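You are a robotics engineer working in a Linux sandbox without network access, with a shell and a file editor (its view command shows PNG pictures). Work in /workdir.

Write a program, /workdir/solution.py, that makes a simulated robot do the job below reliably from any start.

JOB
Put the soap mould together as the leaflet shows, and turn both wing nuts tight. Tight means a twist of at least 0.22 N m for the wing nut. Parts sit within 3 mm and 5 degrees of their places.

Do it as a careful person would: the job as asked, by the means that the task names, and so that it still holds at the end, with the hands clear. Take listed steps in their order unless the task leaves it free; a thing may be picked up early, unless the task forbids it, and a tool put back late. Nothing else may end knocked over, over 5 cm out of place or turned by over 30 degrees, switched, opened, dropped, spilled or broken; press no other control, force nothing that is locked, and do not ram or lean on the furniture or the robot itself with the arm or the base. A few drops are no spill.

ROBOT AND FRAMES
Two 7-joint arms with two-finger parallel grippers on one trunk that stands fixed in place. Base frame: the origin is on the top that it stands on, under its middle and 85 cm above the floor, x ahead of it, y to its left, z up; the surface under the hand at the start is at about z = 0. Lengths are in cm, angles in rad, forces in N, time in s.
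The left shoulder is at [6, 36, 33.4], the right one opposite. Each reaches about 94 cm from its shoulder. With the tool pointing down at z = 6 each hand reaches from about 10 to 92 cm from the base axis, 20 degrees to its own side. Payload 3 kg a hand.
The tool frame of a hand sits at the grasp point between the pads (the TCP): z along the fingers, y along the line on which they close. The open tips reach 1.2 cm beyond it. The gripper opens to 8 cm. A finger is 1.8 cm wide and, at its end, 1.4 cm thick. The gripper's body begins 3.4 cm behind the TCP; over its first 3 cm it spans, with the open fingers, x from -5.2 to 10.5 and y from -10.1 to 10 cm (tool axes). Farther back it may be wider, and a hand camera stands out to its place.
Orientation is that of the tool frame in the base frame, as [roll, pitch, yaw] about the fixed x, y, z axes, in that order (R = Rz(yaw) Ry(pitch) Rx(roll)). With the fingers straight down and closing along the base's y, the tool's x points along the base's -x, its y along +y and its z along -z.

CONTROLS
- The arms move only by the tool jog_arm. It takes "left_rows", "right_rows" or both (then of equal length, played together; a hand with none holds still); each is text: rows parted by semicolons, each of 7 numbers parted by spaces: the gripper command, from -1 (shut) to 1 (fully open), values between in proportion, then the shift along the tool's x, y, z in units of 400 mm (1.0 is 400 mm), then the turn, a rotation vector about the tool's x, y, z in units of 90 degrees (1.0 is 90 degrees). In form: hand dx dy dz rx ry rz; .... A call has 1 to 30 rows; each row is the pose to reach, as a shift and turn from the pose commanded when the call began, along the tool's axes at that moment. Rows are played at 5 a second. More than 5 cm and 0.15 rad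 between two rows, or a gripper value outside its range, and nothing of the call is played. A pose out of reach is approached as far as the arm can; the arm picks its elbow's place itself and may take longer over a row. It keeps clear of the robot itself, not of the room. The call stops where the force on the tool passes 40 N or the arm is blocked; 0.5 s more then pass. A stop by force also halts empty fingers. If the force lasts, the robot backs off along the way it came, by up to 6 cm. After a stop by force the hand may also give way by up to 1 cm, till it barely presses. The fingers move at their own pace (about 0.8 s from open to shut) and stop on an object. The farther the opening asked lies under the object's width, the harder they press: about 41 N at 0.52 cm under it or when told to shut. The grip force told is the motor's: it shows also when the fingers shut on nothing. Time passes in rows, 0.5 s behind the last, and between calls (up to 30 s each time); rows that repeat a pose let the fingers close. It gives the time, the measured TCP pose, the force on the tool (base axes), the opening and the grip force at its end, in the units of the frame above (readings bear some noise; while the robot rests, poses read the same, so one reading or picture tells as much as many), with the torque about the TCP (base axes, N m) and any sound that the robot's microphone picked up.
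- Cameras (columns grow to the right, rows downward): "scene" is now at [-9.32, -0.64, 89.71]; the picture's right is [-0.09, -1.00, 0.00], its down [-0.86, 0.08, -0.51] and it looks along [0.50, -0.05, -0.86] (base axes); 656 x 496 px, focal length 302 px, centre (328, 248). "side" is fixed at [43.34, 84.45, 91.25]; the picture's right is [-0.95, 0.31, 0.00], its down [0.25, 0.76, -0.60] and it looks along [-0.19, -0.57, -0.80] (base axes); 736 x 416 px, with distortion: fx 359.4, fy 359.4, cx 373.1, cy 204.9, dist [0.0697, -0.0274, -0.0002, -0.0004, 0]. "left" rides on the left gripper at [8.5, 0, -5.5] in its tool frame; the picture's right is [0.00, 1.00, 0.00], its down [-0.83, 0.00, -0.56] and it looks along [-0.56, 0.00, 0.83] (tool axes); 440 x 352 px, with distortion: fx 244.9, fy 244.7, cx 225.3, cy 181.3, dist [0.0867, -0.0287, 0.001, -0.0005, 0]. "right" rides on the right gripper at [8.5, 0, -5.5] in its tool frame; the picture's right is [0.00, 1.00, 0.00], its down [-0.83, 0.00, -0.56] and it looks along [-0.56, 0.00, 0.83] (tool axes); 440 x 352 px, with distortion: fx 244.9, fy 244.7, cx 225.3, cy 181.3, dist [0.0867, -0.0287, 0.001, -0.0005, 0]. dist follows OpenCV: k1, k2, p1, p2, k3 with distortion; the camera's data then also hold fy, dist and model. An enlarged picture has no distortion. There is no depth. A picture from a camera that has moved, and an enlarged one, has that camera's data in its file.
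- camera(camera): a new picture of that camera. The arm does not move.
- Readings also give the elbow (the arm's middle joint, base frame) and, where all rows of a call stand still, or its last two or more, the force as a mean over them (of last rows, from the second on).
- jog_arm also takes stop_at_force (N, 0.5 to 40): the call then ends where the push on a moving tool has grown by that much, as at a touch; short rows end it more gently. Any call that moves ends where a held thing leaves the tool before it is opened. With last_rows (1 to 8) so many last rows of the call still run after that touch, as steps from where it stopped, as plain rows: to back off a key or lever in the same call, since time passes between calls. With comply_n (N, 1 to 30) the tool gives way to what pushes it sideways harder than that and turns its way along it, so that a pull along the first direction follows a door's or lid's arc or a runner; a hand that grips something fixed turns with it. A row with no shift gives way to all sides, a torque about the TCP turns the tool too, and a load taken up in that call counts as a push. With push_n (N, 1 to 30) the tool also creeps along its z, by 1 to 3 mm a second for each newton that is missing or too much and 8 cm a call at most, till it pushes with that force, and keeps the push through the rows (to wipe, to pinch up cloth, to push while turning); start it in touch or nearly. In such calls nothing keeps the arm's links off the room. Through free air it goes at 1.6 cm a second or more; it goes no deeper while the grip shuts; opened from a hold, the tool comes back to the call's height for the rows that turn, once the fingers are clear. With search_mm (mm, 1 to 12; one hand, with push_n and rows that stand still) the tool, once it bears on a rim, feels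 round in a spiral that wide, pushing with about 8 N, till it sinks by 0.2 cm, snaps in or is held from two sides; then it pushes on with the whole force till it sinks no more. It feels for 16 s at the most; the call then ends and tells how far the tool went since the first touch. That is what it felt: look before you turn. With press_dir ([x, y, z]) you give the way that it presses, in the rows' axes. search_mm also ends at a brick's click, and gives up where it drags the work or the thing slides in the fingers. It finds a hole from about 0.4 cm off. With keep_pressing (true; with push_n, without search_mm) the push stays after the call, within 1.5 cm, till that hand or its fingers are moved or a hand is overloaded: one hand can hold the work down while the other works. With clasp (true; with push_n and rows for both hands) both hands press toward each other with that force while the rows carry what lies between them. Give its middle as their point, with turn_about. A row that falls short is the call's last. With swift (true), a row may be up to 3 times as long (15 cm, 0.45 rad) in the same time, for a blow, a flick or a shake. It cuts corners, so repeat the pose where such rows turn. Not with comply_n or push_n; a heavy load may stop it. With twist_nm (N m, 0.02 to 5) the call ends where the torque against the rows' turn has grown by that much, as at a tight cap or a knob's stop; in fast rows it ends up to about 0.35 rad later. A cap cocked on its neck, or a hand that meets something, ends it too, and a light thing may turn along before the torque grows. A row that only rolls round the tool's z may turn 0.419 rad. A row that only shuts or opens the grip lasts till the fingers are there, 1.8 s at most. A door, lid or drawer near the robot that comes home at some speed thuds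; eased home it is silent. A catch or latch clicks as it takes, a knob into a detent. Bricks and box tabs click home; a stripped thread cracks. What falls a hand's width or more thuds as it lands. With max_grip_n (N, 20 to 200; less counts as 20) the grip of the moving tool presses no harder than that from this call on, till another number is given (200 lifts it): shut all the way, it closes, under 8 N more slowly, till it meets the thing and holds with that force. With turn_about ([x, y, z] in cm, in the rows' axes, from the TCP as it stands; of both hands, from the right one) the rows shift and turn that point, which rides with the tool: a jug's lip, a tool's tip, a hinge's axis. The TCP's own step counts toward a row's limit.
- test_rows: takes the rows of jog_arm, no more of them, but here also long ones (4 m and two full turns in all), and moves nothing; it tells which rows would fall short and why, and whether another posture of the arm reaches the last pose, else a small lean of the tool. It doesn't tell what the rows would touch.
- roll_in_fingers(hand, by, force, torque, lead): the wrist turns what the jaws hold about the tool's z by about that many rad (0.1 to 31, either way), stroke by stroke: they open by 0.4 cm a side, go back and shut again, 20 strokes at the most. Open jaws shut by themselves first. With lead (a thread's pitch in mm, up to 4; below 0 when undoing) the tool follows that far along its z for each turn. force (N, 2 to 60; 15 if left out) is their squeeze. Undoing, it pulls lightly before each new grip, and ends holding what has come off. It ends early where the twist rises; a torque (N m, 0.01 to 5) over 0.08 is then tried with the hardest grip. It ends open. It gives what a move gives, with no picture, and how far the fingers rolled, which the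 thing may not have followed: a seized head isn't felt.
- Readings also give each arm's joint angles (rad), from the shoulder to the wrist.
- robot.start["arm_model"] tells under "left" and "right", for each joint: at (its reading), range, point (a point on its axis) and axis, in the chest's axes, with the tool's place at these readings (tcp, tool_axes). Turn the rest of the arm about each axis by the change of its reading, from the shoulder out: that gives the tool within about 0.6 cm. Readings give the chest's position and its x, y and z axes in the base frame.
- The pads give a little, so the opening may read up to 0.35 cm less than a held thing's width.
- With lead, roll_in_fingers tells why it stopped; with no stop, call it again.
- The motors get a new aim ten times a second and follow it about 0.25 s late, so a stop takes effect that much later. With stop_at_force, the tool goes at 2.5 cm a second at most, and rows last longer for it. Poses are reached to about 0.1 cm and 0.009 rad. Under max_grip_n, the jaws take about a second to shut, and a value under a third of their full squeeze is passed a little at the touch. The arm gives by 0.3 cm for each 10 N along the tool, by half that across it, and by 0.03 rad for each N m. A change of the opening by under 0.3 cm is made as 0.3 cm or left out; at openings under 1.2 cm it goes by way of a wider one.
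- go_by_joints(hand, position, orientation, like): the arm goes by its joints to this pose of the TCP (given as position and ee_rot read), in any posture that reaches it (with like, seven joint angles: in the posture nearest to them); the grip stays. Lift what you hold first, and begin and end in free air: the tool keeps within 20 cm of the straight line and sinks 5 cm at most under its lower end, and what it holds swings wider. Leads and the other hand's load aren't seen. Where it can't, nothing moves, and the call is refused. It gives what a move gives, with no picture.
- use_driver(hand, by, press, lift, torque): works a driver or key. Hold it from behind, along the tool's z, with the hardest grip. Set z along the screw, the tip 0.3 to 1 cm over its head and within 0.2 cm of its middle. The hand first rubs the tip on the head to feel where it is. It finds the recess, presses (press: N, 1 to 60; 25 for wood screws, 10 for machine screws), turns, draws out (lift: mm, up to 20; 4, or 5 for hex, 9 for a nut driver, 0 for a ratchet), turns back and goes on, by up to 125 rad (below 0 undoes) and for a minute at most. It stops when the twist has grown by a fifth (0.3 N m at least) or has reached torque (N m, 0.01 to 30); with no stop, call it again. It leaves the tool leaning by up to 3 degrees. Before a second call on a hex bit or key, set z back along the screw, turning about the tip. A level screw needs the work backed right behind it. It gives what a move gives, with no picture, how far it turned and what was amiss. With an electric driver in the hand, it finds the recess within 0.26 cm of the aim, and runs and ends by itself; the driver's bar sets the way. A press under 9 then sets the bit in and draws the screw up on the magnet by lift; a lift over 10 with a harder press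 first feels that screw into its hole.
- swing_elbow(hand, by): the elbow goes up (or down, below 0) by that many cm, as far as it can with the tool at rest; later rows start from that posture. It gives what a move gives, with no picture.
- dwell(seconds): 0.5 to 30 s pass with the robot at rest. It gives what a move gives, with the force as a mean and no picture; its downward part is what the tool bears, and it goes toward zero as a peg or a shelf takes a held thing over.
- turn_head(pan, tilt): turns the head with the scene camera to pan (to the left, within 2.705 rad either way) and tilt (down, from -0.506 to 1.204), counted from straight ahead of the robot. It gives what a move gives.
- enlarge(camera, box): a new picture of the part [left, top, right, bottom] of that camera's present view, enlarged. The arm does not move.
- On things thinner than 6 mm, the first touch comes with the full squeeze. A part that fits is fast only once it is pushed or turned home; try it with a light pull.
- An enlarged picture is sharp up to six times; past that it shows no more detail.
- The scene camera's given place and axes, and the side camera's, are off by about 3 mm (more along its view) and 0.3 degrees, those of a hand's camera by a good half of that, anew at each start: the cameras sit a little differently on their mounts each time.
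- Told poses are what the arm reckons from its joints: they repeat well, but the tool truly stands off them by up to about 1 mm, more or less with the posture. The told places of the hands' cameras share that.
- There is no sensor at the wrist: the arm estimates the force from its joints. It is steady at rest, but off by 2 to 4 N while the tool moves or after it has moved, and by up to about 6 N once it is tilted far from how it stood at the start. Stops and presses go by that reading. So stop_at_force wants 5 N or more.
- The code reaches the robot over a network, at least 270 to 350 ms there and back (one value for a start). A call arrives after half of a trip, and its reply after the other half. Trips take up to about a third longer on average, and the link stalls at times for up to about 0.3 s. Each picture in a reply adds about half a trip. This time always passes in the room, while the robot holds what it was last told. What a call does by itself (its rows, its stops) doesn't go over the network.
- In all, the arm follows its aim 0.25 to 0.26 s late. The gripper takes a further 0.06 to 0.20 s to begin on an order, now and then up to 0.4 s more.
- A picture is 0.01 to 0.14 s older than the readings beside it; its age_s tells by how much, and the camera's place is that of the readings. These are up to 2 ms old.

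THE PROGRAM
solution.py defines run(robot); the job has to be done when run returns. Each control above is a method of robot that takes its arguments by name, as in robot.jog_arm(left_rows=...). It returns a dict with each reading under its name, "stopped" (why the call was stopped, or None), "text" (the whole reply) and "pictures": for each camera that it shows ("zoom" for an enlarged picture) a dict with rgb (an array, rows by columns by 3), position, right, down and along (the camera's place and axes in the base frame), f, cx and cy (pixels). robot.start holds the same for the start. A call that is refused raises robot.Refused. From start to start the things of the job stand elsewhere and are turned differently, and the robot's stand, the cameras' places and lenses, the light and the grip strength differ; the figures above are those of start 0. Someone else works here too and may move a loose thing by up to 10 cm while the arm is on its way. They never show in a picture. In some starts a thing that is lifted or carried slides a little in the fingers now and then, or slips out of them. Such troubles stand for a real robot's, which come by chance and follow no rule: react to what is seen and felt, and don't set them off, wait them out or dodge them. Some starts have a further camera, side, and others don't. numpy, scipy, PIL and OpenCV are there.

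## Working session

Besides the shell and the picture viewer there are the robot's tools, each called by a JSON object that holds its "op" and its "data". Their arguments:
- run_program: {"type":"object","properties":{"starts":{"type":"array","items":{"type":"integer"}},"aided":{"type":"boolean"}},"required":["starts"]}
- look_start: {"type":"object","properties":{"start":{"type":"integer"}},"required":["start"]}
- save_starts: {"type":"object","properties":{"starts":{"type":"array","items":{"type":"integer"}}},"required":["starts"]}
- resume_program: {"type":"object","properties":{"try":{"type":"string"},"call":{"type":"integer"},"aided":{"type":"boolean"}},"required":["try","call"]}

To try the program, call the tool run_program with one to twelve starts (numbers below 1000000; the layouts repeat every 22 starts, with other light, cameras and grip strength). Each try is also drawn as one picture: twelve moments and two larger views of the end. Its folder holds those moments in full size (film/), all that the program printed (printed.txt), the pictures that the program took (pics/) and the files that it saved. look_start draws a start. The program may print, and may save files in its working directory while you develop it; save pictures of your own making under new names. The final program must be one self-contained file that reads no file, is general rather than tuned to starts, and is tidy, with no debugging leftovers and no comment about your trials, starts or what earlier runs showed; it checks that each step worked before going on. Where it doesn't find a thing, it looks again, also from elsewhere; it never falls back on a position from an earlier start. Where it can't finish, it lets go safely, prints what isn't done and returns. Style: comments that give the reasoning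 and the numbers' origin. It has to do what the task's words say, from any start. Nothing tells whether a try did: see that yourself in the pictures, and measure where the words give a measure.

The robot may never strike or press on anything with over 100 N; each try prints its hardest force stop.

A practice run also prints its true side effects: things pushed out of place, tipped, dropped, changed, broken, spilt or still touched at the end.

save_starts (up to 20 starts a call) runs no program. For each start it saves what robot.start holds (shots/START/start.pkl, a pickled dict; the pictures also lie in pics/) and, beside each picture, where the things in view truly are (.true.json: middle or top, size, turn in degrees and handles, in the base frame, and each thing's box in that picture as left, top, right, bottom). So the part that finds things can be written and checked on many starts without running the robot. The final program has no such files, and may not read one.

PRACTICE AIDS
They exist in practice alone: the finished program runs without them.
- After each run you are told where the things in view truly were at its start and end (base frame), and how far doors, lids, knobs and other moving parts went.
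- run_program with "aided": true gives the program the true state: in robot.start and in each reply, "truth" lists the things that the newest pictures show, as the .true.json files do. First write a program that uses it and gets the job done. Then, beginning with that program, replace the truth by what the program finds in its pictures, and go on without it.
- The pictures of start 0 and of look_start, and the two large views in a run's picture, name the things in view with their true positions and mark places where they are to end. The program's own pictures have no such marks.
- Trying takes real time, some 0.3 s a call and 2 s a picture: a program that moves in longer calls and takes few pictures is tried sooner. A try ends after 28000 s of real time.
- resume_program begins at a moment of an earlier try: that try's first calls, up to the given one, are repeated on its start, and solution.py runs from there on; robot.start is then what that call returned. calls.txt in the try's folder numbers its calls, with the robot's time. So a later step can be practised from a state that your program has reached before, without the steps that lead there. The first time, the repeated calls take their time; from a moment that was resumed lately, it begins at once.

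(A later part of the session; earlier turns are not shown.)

{"op": "run_program", "data": {"starts": [267,268,269,270,271,272]}}

```text
start 267: the program ran to its end; ended at 1115 s after 570 calls; force stops 0; side effects: none; picture: runs/075_start267/film.png
truly, at the start (base frame, cm): mould side middle [33.3, 28.8, 3.7], turned 0.0 degrees; mould side middle [33.3, 21.0, 3.7], turned 0.0 degrees; long divider middle [33.3, 24.9, 3.7], turned 0.0 degrees; mould end middle [35.3, -13.7, 3.4], turned 0.0 degrees; mould end middle [35.3, -17.0, 3.4], turned 0.0 degrees; cross divider middle [35.3, -19.9, 3.4], turned 0.0 degrees; cross divider middle [35.3, -22.6, 3.4], turned 0.0 degrees; cross divider middle [35.3, -25.3, 3.4], turned 0.0 degrees; clamp block middle [16.0, -10.0, 2.5], turned 177.0 degrees; clamp block middle [24.6, -4.7, 3.6], turned -75.0 degrees; wing nut middle [22.6, -25.7, 1.7], turned -26.0 degrees; wing nut middle [21.5, -14.7, 1.7], turned 23.0 degrees; shutter crank middle [70.1, -23.0, 38.4], turned to 0.0 degrees (shut 0.0, open 360.0); stain spray trigger middle [50.3, 20.3, 18.3], turned to -0.0 degrees (shut 0.0, open 18.0); sprayer pump handle middle [63.0, 7.0, 24.1], slid to 0.0 (shut 0.0, open 9.0); sprayer vent button middle [66.4, 7.0, 19.0], slid to -0.0 (shut 0.0, open 0.4)
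truly, at the end (base frame, cm): mould side middle [30.8, 3.3, 4.6], turned 90.0 degrees; mould side middle [42.4, 3.2, 4.6], turned -90.0 degrees; long divider middle [36.6, 3.3, 4.6], turned 90.0 degrees; mould end middle [36.6, 12.1, 4.9], turned 0.0 degrees; mould end middle [36.5, -5.5, 4.9], turned 0.0 degrees; cross divider middle [36.6, 3.3, 4.9], turned 0.0 degrees; cross divider middle [36.6, 7.5, 4.9], turned 0.0 degrees; cross divider middle [36.6, -1.0, 4.9], turned 179.0 degrees; clamp block middle [36.6, -7.5, 5.4], turned -90.0 degrees; clamp block middle [36.7, 14.0, 5.4], turned 90.0 degrees; wing nut middle [36.6, -8.1, 9.1], turned -60.0 degrees; wing nut middle [36.7, 14.7, 9.1], turned -106.0 degrees; water pitcher middle [28.6, 79.0, 8.5], turned -125.0 degrees; detergent pump middle [64.0, 78.0, 22.9], slid to -0.0 (shut 0.0, open 1.3); softener pump middle [64.0, 64.0, 22.9], slid to -0.0 (shut 0.0, open 1.3); hand-crank washer lid middle [52.8, 105.0, 24.0], turned to -0.0 degrees (shut 0.0, open 100.0)
truly, parts that move: shutter crank turns from 0 (shut) to 360 (open) degrees: 0 at the start, 0 to 0 on the way, 0 at the end; stain spray trigger turns from 0 (shut) to 18 (open) degrees: -0 at the start, -0 to -0 on the way, -0 at the end; sprayer pump handle slides from 0 (shut) to 90 (open) mm: 0 at the start, 0 to 0 on the way, 0 at the end; sprayer vent button slides from 0 (shut) to 4 (open) mm: -0 at the start, -0 to -0 on the way, -0 at the end; grater drum turns from 0 (shut) to 360 (open) degrees: 0 at the start, 0 to 0 on the way, 0 at the end; sprayer trigger button slides from 0 (shut) to 4 (open) mm: -0 at the start, -0 to -0 on the way, -0 at the end; soap flaker crank turns from 0 (shut) to 360 (open) degrees: 0 at the start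, 0 to 0 on the way, 0 at the end; flake drawer slides from 0 (shut) to 80 (open) mm: 0 at the start, 0 to 0 on the way, 0 at the end
Setback: the wing nut is not in the fingers
The mould is together and both wing nuts are tight.

start 268: the program ran to its end; ended at 1095 s after 576 calls; force stops 0; side effects: none; picture: runs/075_start268/film.png
truly, at the start (base frame, cm): mould side middle [28.3, 28.8, 3.7], turned 0.0 degrees; mould side middle [28.3, 21.0, 3.7], turned 0.0 degrees; long divider middle [28.3, 24.9, 3.7], turned 0.0 degrees; mould end middle [30.3, -13.7, 3.4], turned 0.0 degrees; mould end middle [30.3, -17.0, 3.4], turned 0.0 degrees; cross divider middle [30.3, -19.9, 3.4], turned 0.0 degrees; cross divider middle [30.3, -22.6, 3.4], turned 0.0 degrees; cross divider middle [30.3, -25.3, 3.4], turned 0.0 degrees; clamp block middle [18.1, 13.2, 3.6], turned -90.0 degrees; clamp block middle [18.4, -24.6, 3.6], turned -92.0 degrees; wing nut middle [16.2, -15.3, 1.7], turned 177.0 degrees; wing nut middle [17.6, -7.1, 1.7], turned -102.0 degrees; sprayer pump handle middle [58.0, 7.0, 24.1], slid to 0.0 (shut 0.0, open 9.0); stain spray trigger middle [45.3, 20.3, 18.3], turned to -0.0 degrees (shut 0.0, open 18.0); sprayer trigger button middle [58.0, 1.2, 21.0], slid to -0.0 (shut 0.0, open 0.4); stain spray middle [48.5, 20.8, 11.8], turned -170.0 degrees
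truly, at the end (base frame, cm): mould side middle [25.9, 3.2, 4.6], turned 89.0 degrees; mould side middle [37.5, 3.1, 4.6], turned -91.0 degrees; long divider middle [31.7, 3.1, 4.6], turned 89.0 degrees; mould end middle [31.8, 12.0, 4.9], turned 179.0 degrees; mould end middle [31.5, -5.7, 4.9], turned 0.0 degrees; cross divider middle [31.7, 3.1, 4.9], turned -1.0 degrees; cross divider middle [31.8, 7.4, 4.9], turned 180.0 degrees; cross divider middle [31.7, -1.1, 4.9], turned 180.0 degrees; clamp block middle [31.8, 13.9, 5.4], turned 89.0 degrees; clamp block middle [31.6, -7.6, 5.4], turned -90.0 degrees; wing nut middle [31.8, 14.6, 9.1], turned -177.0 degrees; wing nut middle [31.6, -8.2, 9.1], turned -59.0 degrees; detergent pump middle [59.0, 78.0, 22.9], slid to -0.0 (shut 0.0, open 1.3); softener pump middle [59.0, 64.0, 22.9], slid to -0.0 (shut 0.0, open 1.3); water pitcher middle [23.6, 79.0, 8.5], turned -125.0 degrees; soap mould leaflet middle [42.4, 52.8, 13.3], turned -90.0 degrees
truly, parts that move: sprayer pump handle slides from 0 (shut) to 90 (open) mm: 0 at the start, 0 to 0 on the way, 0 at the end; stain spray trigger turns from 0 (shut) to 18 (open) degrees: -0 at the start, -0 to -0 on the way, -0 at the end; sprayer trigger button slides from 0 (shut) to 4 (open) mm: -0 at the start, -0 to -0 on the way, -0 at the end; shutter crank turns from 0 (shut) to 360 (open) degrees: 0 at the start, 0 to 0 on the way, 0 at the end; grater drum turns from 0 (shut) to 360 (open) degrees: 0 at the start, 0 to 0 on the way, 0 at the end; soap flaker crank turns from 0 (shut) to 360 (open) degrees: 0 at the start, 0 to 0 on the way, 0 at the end; flake drawer slides from 0 (shut) to 80 (open) mm: 0 at the start, 0 to 0 on the way, 0 at the end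; softener pump slides from 0 (shut) to 13 (open) mm: -0 at the start, -0 to -0 on the way, -0 at the end
Setback: the left arm does not reach there
The mould is together and both wing nuts are tight.

start 269: the program ran to its end; ended at 1227 s after 619 calls; force stops 0; side effects: none; picture: runs/075_start269/film.png
truly, at the start (base frame, cm): mould side middle [33.3, 23.8, 3.7], turned 0.0 degrees; mould side middle [33.3, 16.0, 3.7], turned 0.0 degrees; long divider middle [33.3, 19.9, 3.7], turned 0.0 degrees; mould end middle [35.3, -18.7, 3.4], turned 0.0 degrees; mould end middle [35.3, -22.0, 3.4], turned 0.0 degrees; cross divider middle [35.3, -24.9, 3.4], turned 0.0 degrees; cross divider middle [35.3, -27.6, 3.4], turned 0.0 degrees; cross divider middle [35.3, -30.3, 3.4], turned 0.0 degrees; clamp block middle [23.1, 8.1, 3.6], turned -90.0 degrees; clamp block middle [23.1, 0.1, 3.6], turned -90.0 degrees; wing nut middle [19.0, -25.4, 0.8], turned 171.0 degrees; wing nut middle [23.9, -10.0, 1.7], turned -8.0 degrees; sprayer pump handle middle [63.0, 2.0, 24.1], slid to 0.0 (shut 0.0, open 9.0); stain spray trigger middle [50.3, 15.3, 18.3], turned to -0.0 degrees (shut 0.0, open 18.0); sprayer trigger button middle [63.0, -3.8, 21.0], slid to -0.0 (shut 0.0, open 0.4); stain spray middle [53.5, 15.8, 11.8], turned -170.0 degrees
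truly, at the end (base frame, cm): mould side middle [31.0, -1.8, 4.6], turned 90.0 degrees; mould side middle [42.6, -1.8, 4.6], turned -90.0 degrees; long divider middle [36.7, -1.8, 4.6], turned 90.0 degrees; mould end middle [36.8, 7.0, 4.9], turned 180.0 degrees; mould end middle [36.6, -10.6, 4.9], turned -1.0 degrees; cross divider middle [36.8, -6.0, 4.9], turned 180.0 degrees; cross divider middle [36.8, -1.8, 4.9], turned 180.0 degrees; cross divider middle [36.8, 2.4, 4.9], turned 0.0 degrees; clamp block middle [36.8, 8.9, 5.4], turned 89.0 degrees; clamp block middle [36.6, -12.5, 5.4], turned -90.0 degrees; wing nut middle [36.7, -13.1, 9.1], turned 157.0 degrees; wing nut middle [36.8, 9.7, 9.1], turned 19.0 degrees; water pitcher middle [28.6, 74.0, 8.5], turned -125.0 degrees; hand-crank washer lid middle [52.8, 100.0, 24.0], turned to -0.0 degrees (shut 0.0, open 100.0); detergent pump middle [64.0, 73.0, 22.9], slid to -0.0 (shut 0.0, open 1.3); softener pump middle [64.0, 59.0, 22.9], slid to -0.0 (shut 0.0, open 1.3)
truly, parts that move: sprayer pump handle slides from 0 (shut) to 90 (open) mm: 0 at the start, 0 to 0 on the way, 0 at the end; stain spray trigger turns from 0 (shut) to 18 (open) degrees: -0 at the start, -0 to -0 on the way, -0 at the end; sprayer trigger button slides from 0 (shut) to 4 (open) mm: -0 at the start, -0 to -0 on the way, -0 at the end; soap flaker crank turns from 0 (shut) to 360 (open) degrees: 0 at the start, 0 to 0 on the way, 0 at the end; flake drawer slides from 0 (shut) to 80 (open) mm: 0 at the start, 0 to 0 on the way, 0 at the end; softener pump slides from 0 (shut) to 13 (open) mm: -0 at the start, -0 to -0 on the way, -0 at the end; hand-crank washer lid turns from 0 (shut) to 100 (open) degrees: -0 at the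 start, -0 to -0 on the way, -0 at the end; detergent pump slides from 0 (shut) to 13 (open) mm: -0 at the start, -0 to -0 on the way, -0 at the end
Setback: the left arm was stopped on its way: stopped (left hand): the held thing left the tool; the commanded pose is now the measured one
Setback: the cross divider is not in the fingers
Setback: the cross divider is not in the fingers
The mould is together and both wing nuts are tight.

start 270: the program ran to its end; ended at 1275 s after 635 calls; force stops 0; side effects: none; picture: runs/075_start270/film.png
truly, at the start (base frame, cm): mould side middle [33.3, 33.8, 3.7], turned 0.0 degrees; mould side middle [33.3, 26.0, 3.7], turned 0.0 degrees; long divider middle [33.3, 29.9, 3.7], turned 0.0 degrees; mould end middle [35.3, -8.7, 3.4], turned 0.0 degrees; mould end middle [35.3, -12.0, 3.4], turned 0.0 degrees; cross divider middle [35.3, -14.9, 3.4], turned 0.0 degrees; cross divider middle [35.3, -17.6, 3.4], turned 0.0 degrees; cross divider middle [35.3, -20.3, 3.4], turned 0.0 degrees; clamp block middle [23.1, 18.1, 3.6], turned -90.0 degrees; clamp block middle [16.1, -14.3, 1.3], turned 53.0 degrees; wing nut middle [18.9, -10.4, 0.8], turned 20.0 degrees; wing nut middle [24.9, 0.6, 1.7], turned -167.0 degrees; stain spray trigger middle [50.3, 25.3, 18.3], turned to -0.0 degrees (shut 0.0, open 18.0); sprayer pump handle middle [63.0, 12.0, 24.1], slid to 0.0 (shut 0.0, open 9.0); grater drum middle [38.0, -33.0, 13.5], turned to 0.0 degrees (shut 0.0, open 360.0); sprayer trigger button middle [63.0, 6.2, 21.0], slid to -0.0 (shut 0.0, open 0.4)
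truly, at the end (base frame, cm): mould side middle [30.8, 8.3, 4.6], turned 90.0 degrees; mould side middle [42.4, 8.3, 4.6], turned -90.0 degrees; long divider middle [36.6, 8.3, 4.6], turned 90.0 degrees; mould end middle [36.7, 17.1, 4.9], turned 0.0 degrees; mould end middle [36.6, -0.5, 4.9], turned 0.0 degrees; cross divider middle [36.7, 8.3, 4.9], turned 0.0 degrees; cross divider middle [36.6, 12.5, 4.9], turned 180.0 degrees; cross divider middle [36.5, 4.1, 4.9], turned 180.0 degrees; clamp block middle [36.7, 19.1, 5.4], turned 90.0 degrees; clamp block middle [36.6, -2.5, 5.4], turned -90.0 degrees; wing nut middle [36.8, 19.6, 9.1], turned 91.0 degrees; wing nut middle [36.6, -3.2, 9.1], turned 67.0 degrees; water pitcher middle [28.6, 84.0, 8.5], turned -125.0 degrees; softener pump middle [64.0, 69.0, 22.9], slid to -0.0 (shut 0.0, open 1.3); detergent pump middle [64.1, 83.0, 22.9], slid to -0.0 (shut 0.0, open 1.3); soap mould leaflet middle [47.4, 57.8, 13.3], turned -90.0 degrees
truly, parts that move: stain spray trigger turns from 0 (shut) to 18 (open) degrees: -0 at the start, -0 to -0 on the way, -0 at the end; sprayer pump handle slides from 0 (shut) to 90 (open) mm: 0 at the start, 0 to 0 on the way, 0 at the end; grater drum turns from 0 (shut) to 360 (open) degrees: 0 at the start, 0 to 0 on the way, 0 at the end; sprayer trigger button slides from 0 (shut) to 4 (open) mm: -0 at the start, -0 to -0 on the way, -0 at the end; shutter crank turns from 0 (shut) to 360 (open) degrees: 0 at the start, 0 to 0 on the way, 0 at the end; soap flaker crank turns from 0 (shut) to 360 (open) degrees: 0 at the start, 0 to 0 on the way, 0 at the end; flake drawer slides from 0 (shut) to 80 (open) mm: 0 at the start, 0 to 0 on the way, 0 at the end; softener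 pump slides from 0 (shut) to 13 (open) mm: -0 at the start, -0 to -0 on the way, -0 at the end
Setback: the wing nut is not in the fingers
The mould is together and both wing nuts are tight.

start 271: the program ran to its end; ended at 1069 s after 554 calls; force stops 0; side effects: none; picture: runs/075_start271/film.png
truly, at the start (base frame, cm): mould side middle [33.3, 23.8, 3.7], turned 0.0 degrees; mould side middle [33.3, 16.0, 3.7], turned 0.0 degrees; long divider middle [33.3, 19.9, 3.7], turned 0.0 degrees; mould end middle [35.3, -18.7, 3.4], turned 0.0 degrees; mould end middle [24.5, -29.7, 3.1], turned 93.0 degrees; cross divider middle [35.3, -24.9, 3.4], turned 0.0 degrees; cross divider middle [35.3, -27.6, 3.4], turned 0.0 degrees; cross divider middle [35.3, -30.3, 3.4], turned 0.0 degrees; clamp block middle [23.1, 8.1, 3.6], turned -90.0 degrees; clamp block middle [16.4, -24.8, 1.3], turned 100.0 degrees; wing nut middle [23.1, -8.0, 2.0], turned -90.0 degrees; wing nut middle [24.2, -17.3, 1.7], turned -136.0 degrees; sprayer pump handle middle [63.0, 2.0, 24.1], slid to 0.0 (shut 0.0, open 9.0); sprayer trigger button middle [63.0, -3.8, 21.0], slid to -0.0 (shut 0.0, open 0.4); stain spray trigger middle [50.3, 15.3, 18.3], turned to -0.0 degrees (shut 0.0, open 18.0); shutter crank middle [70.1, -28.0, 38.4], turned to 0.0 degrees (shut 0.0, open 360.0)
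truly, at the end (base frame, cm): mould side middle [30.9, -1.9, 4.6], turned 89.0 degrees; mould side middle [42.5, -2.0, 4.6], turned -91.0 degrees; long divider middle [36.7, -1.9, 4.6], turned 89.0 degrees; mould end middle [36.8, 6.9, 4.9], turned 180.0 degrees; mould end middle [36.6, -10.7, 4.9], turned 180.0 degrees; cross divider middle [36.7, -1.9, 4.9], turned -1.0 degrees; cross divider middle [36.7, 2.2, 4.9], turned 0.0 degrees; cross divider middle [36.6, -6.1, 4.9], turned 179.0 degrees; clamp block middle [36.8, 8.8, 5.4], turned 90.0 degrees; clamp block middle [36.6, -12.6, 5.4], turned -91.0 degrees; wing nut middle [36.8, 9.6, 9.1], turned -68.0 degrees; wing nut middle [36.6, -13.2, 9.1], turned -44.0 degrees; water pitcher middle [28.6, 74.0, 8.5], turned -125.0 degrees; detergent pump middle [64.0, 73.0, 22.9], slid to -0.0 (shut 0.0, open 1.3); softener pump middle [64.0, 59.0, 22.9], slid to -0.0 (shut 0.0, open 1.3); grater drum middle [38.0, -43.0, 13.5], turned to 0.0 degrees (shut 0.0, open 360.0)
truly, parts that move: sprayer pump handle slides from 0 (shut) to 90 (open) mm: 0 at the start, 0 to 0 on the way, 0 at the end; sprayer trigger button slides from 0 (shut) to 4 (open) mm: -0 at the start, -0 to -0 on the way, -0 at the end; stain spray trigger turns from 0 (shut) to 18 (open) degrees: -0 at the start, -0 to -0 on the way, -0 at the end; shutter crank turns from 0 (shut) to 360 (open) degrees: 0 at the start, 0 to 0 on the way, 0 at the end; grater drum turns from 0 (shut) to 360 (open) degrees: 0 at the start, 0 to 0 on the way, 0 at the end; soap flaker crank turns from 0 (shut) to 360 (open) degrees: 0 at the start, 0 to 0 on the way, 0 at the end; flake drawer slides from 0 (shut) to 80 (open) mm: 0 at the start, 0 to 0 on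 the way, 0 at the end; softener pump slides from 0 (shut) to 13 (open) mm: -0 at the start, -0 to -0 on the way, -0 at the end
The mould is together and both wing nuts are tight.

start 272: the program ran to its end; ended at 950 s after 515 calls; force stops 0; side effects: none; picture: runs/075_start272/film.png
truly, at the start (base frame, cm): mould side middle [33.3, 28.8, 3.7], turned 0.0 degrees; mould side middle [33.3, 21.0, 3.7], turned 0.0 degrees; long divider middle [33.3, 24.9, 3.7], turned 0.0 degrees; mould end middle [35.3, -13.7, 3.4], turned 0.0 degrees; mould end middle [35.3, -17.0, 3.4], turned 0.0 degrees; cross divider middle [35.3, -19.9, 3.4], turned 0.0 degrees; cross divider middle [35.3, -22.6, 3.4], turned 0.0 degrees; cross divider middle [35.3, -25.3, 3.4], turned 0.0 degrees; clamp block middle [20.7, -16.9, 3.6], turned 175.0 degrees; clamp block middle [23.1, 5.2, 3.6], turned -90.0 degrees; wing nut middle [23.1, -3.0, 2.0], turned -90.0 degrees; wing nut middle [22.0, -25.0, 1.7], turned 78.0 degrees; stain spray trigger middle [50.3, 20.3, 18.3], turned to -0.0 degrees (shut 0.0, open 18.0); sprayer pump handle middle [63.0, 7.0, 24.1], slid to 0.0 (shut 0.0, open 9.0); stain spray middle [53.5, 20.8, 11.8], turned -170.0 degrees; shutter crank middle [70.1, -23.0, 38.4], turned to 0.0 degrees (shut 0.0, open 360.0)
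truly, at the end (base frame, cm): mould side middle [30.9, 3.2, 4.6], turned 90.0 degrees; mould side middle [42.5, 3.2, 4.6], turned -90.0 degrees; long divider middle [36.7, 3.2, 4.6], turned 90.0 degrees; mould end middle [36.8, 12.1, 4.9], turned 180.0 degrees; mould end middle [36.6, -5.6, 4.9], turned -1.0 degrees; cross divider middle [36.7, 3.2, 4.9], turned 0.0 degrees; cross divider middle [36.7, 7.4, 4.9], turned 0.0 degrees; cross divider middle [36.7, -1.0, 4.9], turned 179.0 degrees; clamp block middle [36.7, 14.0, 5.4], turned 90.0 degrees; clamp block middle [36.6, -7.5, 5.4], turned -90.0 degrees; wing nut middle [36.7, 14.7, 9.1], turned -147.0 degrees; wing nut middle [36.6, -8.1, 9.1], turned 123.0 degrees; water pitcher middle [28.6, 79.0, 8.5], turned -125.0 degrees; detergent pump middle [64.0, 78.0, 22.9], slid to -0.0 (shut 0.0, open 1.3); softener pump middle [64.0, 64.0, 22.9], slid to -0.0 (shut 0.0, open 1.3); hand-crank washer lid middle [52.8, 105.0, 24.0], turned to -0.0 degrees (shut 0.0, open 100.0)
truly, parts that move: stain spray trigger turns from 0 (shut) to 18 (open) degrees: -0 at the start, -0 to -0 on the way, -0 at the end; sprayer pump handle slides from 0 (shut) to 90 (open) mm: 0 at the start, 0 to 0 on the way, 0 at the end; shutter crank turns from 0 (shut) to 360 (open) degrees: 0 at the start, 0 to 0 on the way, 0 at the end; grater drum turns from 0 (shut) to 360 (open) degrees: 0 at the start, 0 to 0 on the way, 0 at the end; sprayer trigger button slides from 0 (shut) to 4 (open) mm: -0 at the start, -0 to -0 on the way, -0 at the end; soap flaker crank turns from 0 (shut) to 360 (open) degrees: 0 at the start, 0 to 0 on the way, 0 at the end; flake drawer slides from 0 (shut) to 80 (open) mm: 0 at the start, 0 to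 0 on the way, 0 at the end; softener pump slides from 0 (shut) to 13 (open) mm: -0 at the start, -0 to -0 on the way, -0 at the end
Setback: the wing nut is no longer where it was
The mould is together and both wing nuts are tight.
```

View /workdir/runs/075_start269/film.png

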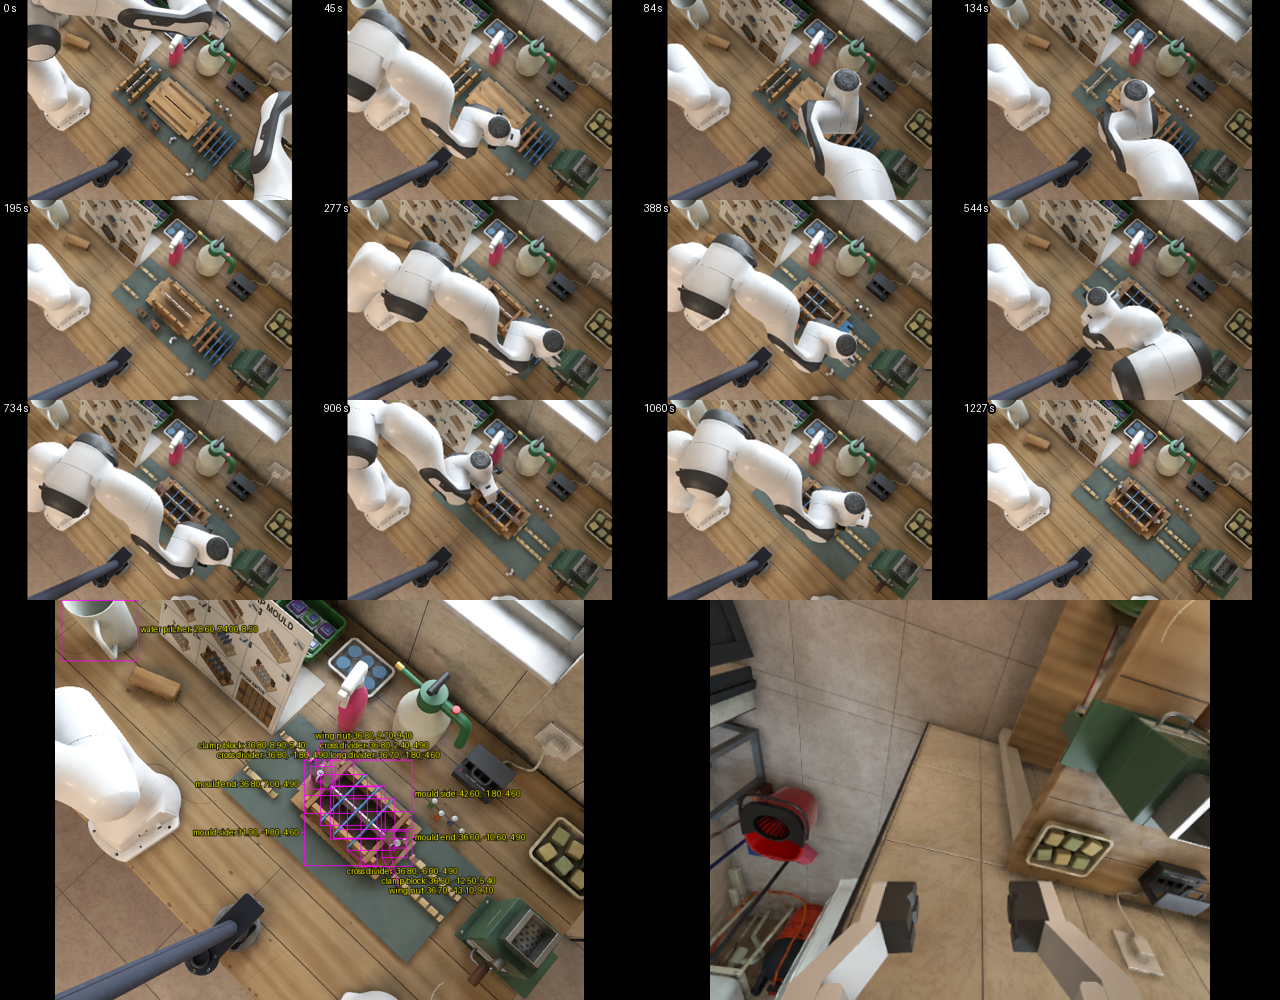

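```bash
cd /workdir && cmp solution.py dev/solution_074.py && echo same; sed -n 1,26p solution.py; grep -nEi "\b(trial|start [0-9]|earlier run|debug|todo|truth|pickle|open\(|imwrite|\.save)" solution.py; grep -n "print(" solution.py; grep -n twist runs/075_start269/calls.txt | tail -3 | cut -c1-60,400-700 | head; tail -2 runs/075_start269/calls.txt | cut -c1-300; for d in runs/074_* runs/075_*; do echo -n "$(basename $d): "; grep -c twist_nm $d/calls.txt; done
```

```text
same
"""Puts the soap mould together as its leaflet shows, and turns both wing nuts tight.

The leaflet's order: two sides, the long divider, two ends, three cross dividers, two clamp
blocks, two wing nuts.

All is measured with the hands' cameras, by laying the edges of known shapes on those in enlarged
pictures: first the base, then each part before it is taken, in the fingers, and in its seat.
A part that no hand can bring straight in is stood up on the floor or handed to the other arm;
one that lies in a tight corner is first lifted or drawn out into the open; for one that has fallen
into the mould, what hems it in is taken out again. A check that fails raises a Setback: the hands
are emptied, the part is looked for, and the step is planned anew.
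"""

import collections
import contextlib
import functools
import itertools
import random

import cv2
import numpy as np
from scipy.spatial.transform import Rotation


# ----------------------------------------------------------------------------
# Poses: 4 x 4 matrices, lengths in cm
2345:        print(f"Setback: {setback}")
2415:        print("The mould is together and both wing nuts are tight.")
2418:        print(f"Not done: {reason}. Steps left: {undone or 'none known'}.")
617 1224.3 s go_by_joints
618 1226.6 s go_by_joints
074_start261: 0
074_start262: 0
074_start263: 0
074_start264: 0
074_start265: 0
074_start266: 0
075_start267: 0
075_start268: 0
075_start269: 0
075_start270: 0
075_start271: 0
075_start272: 0
```

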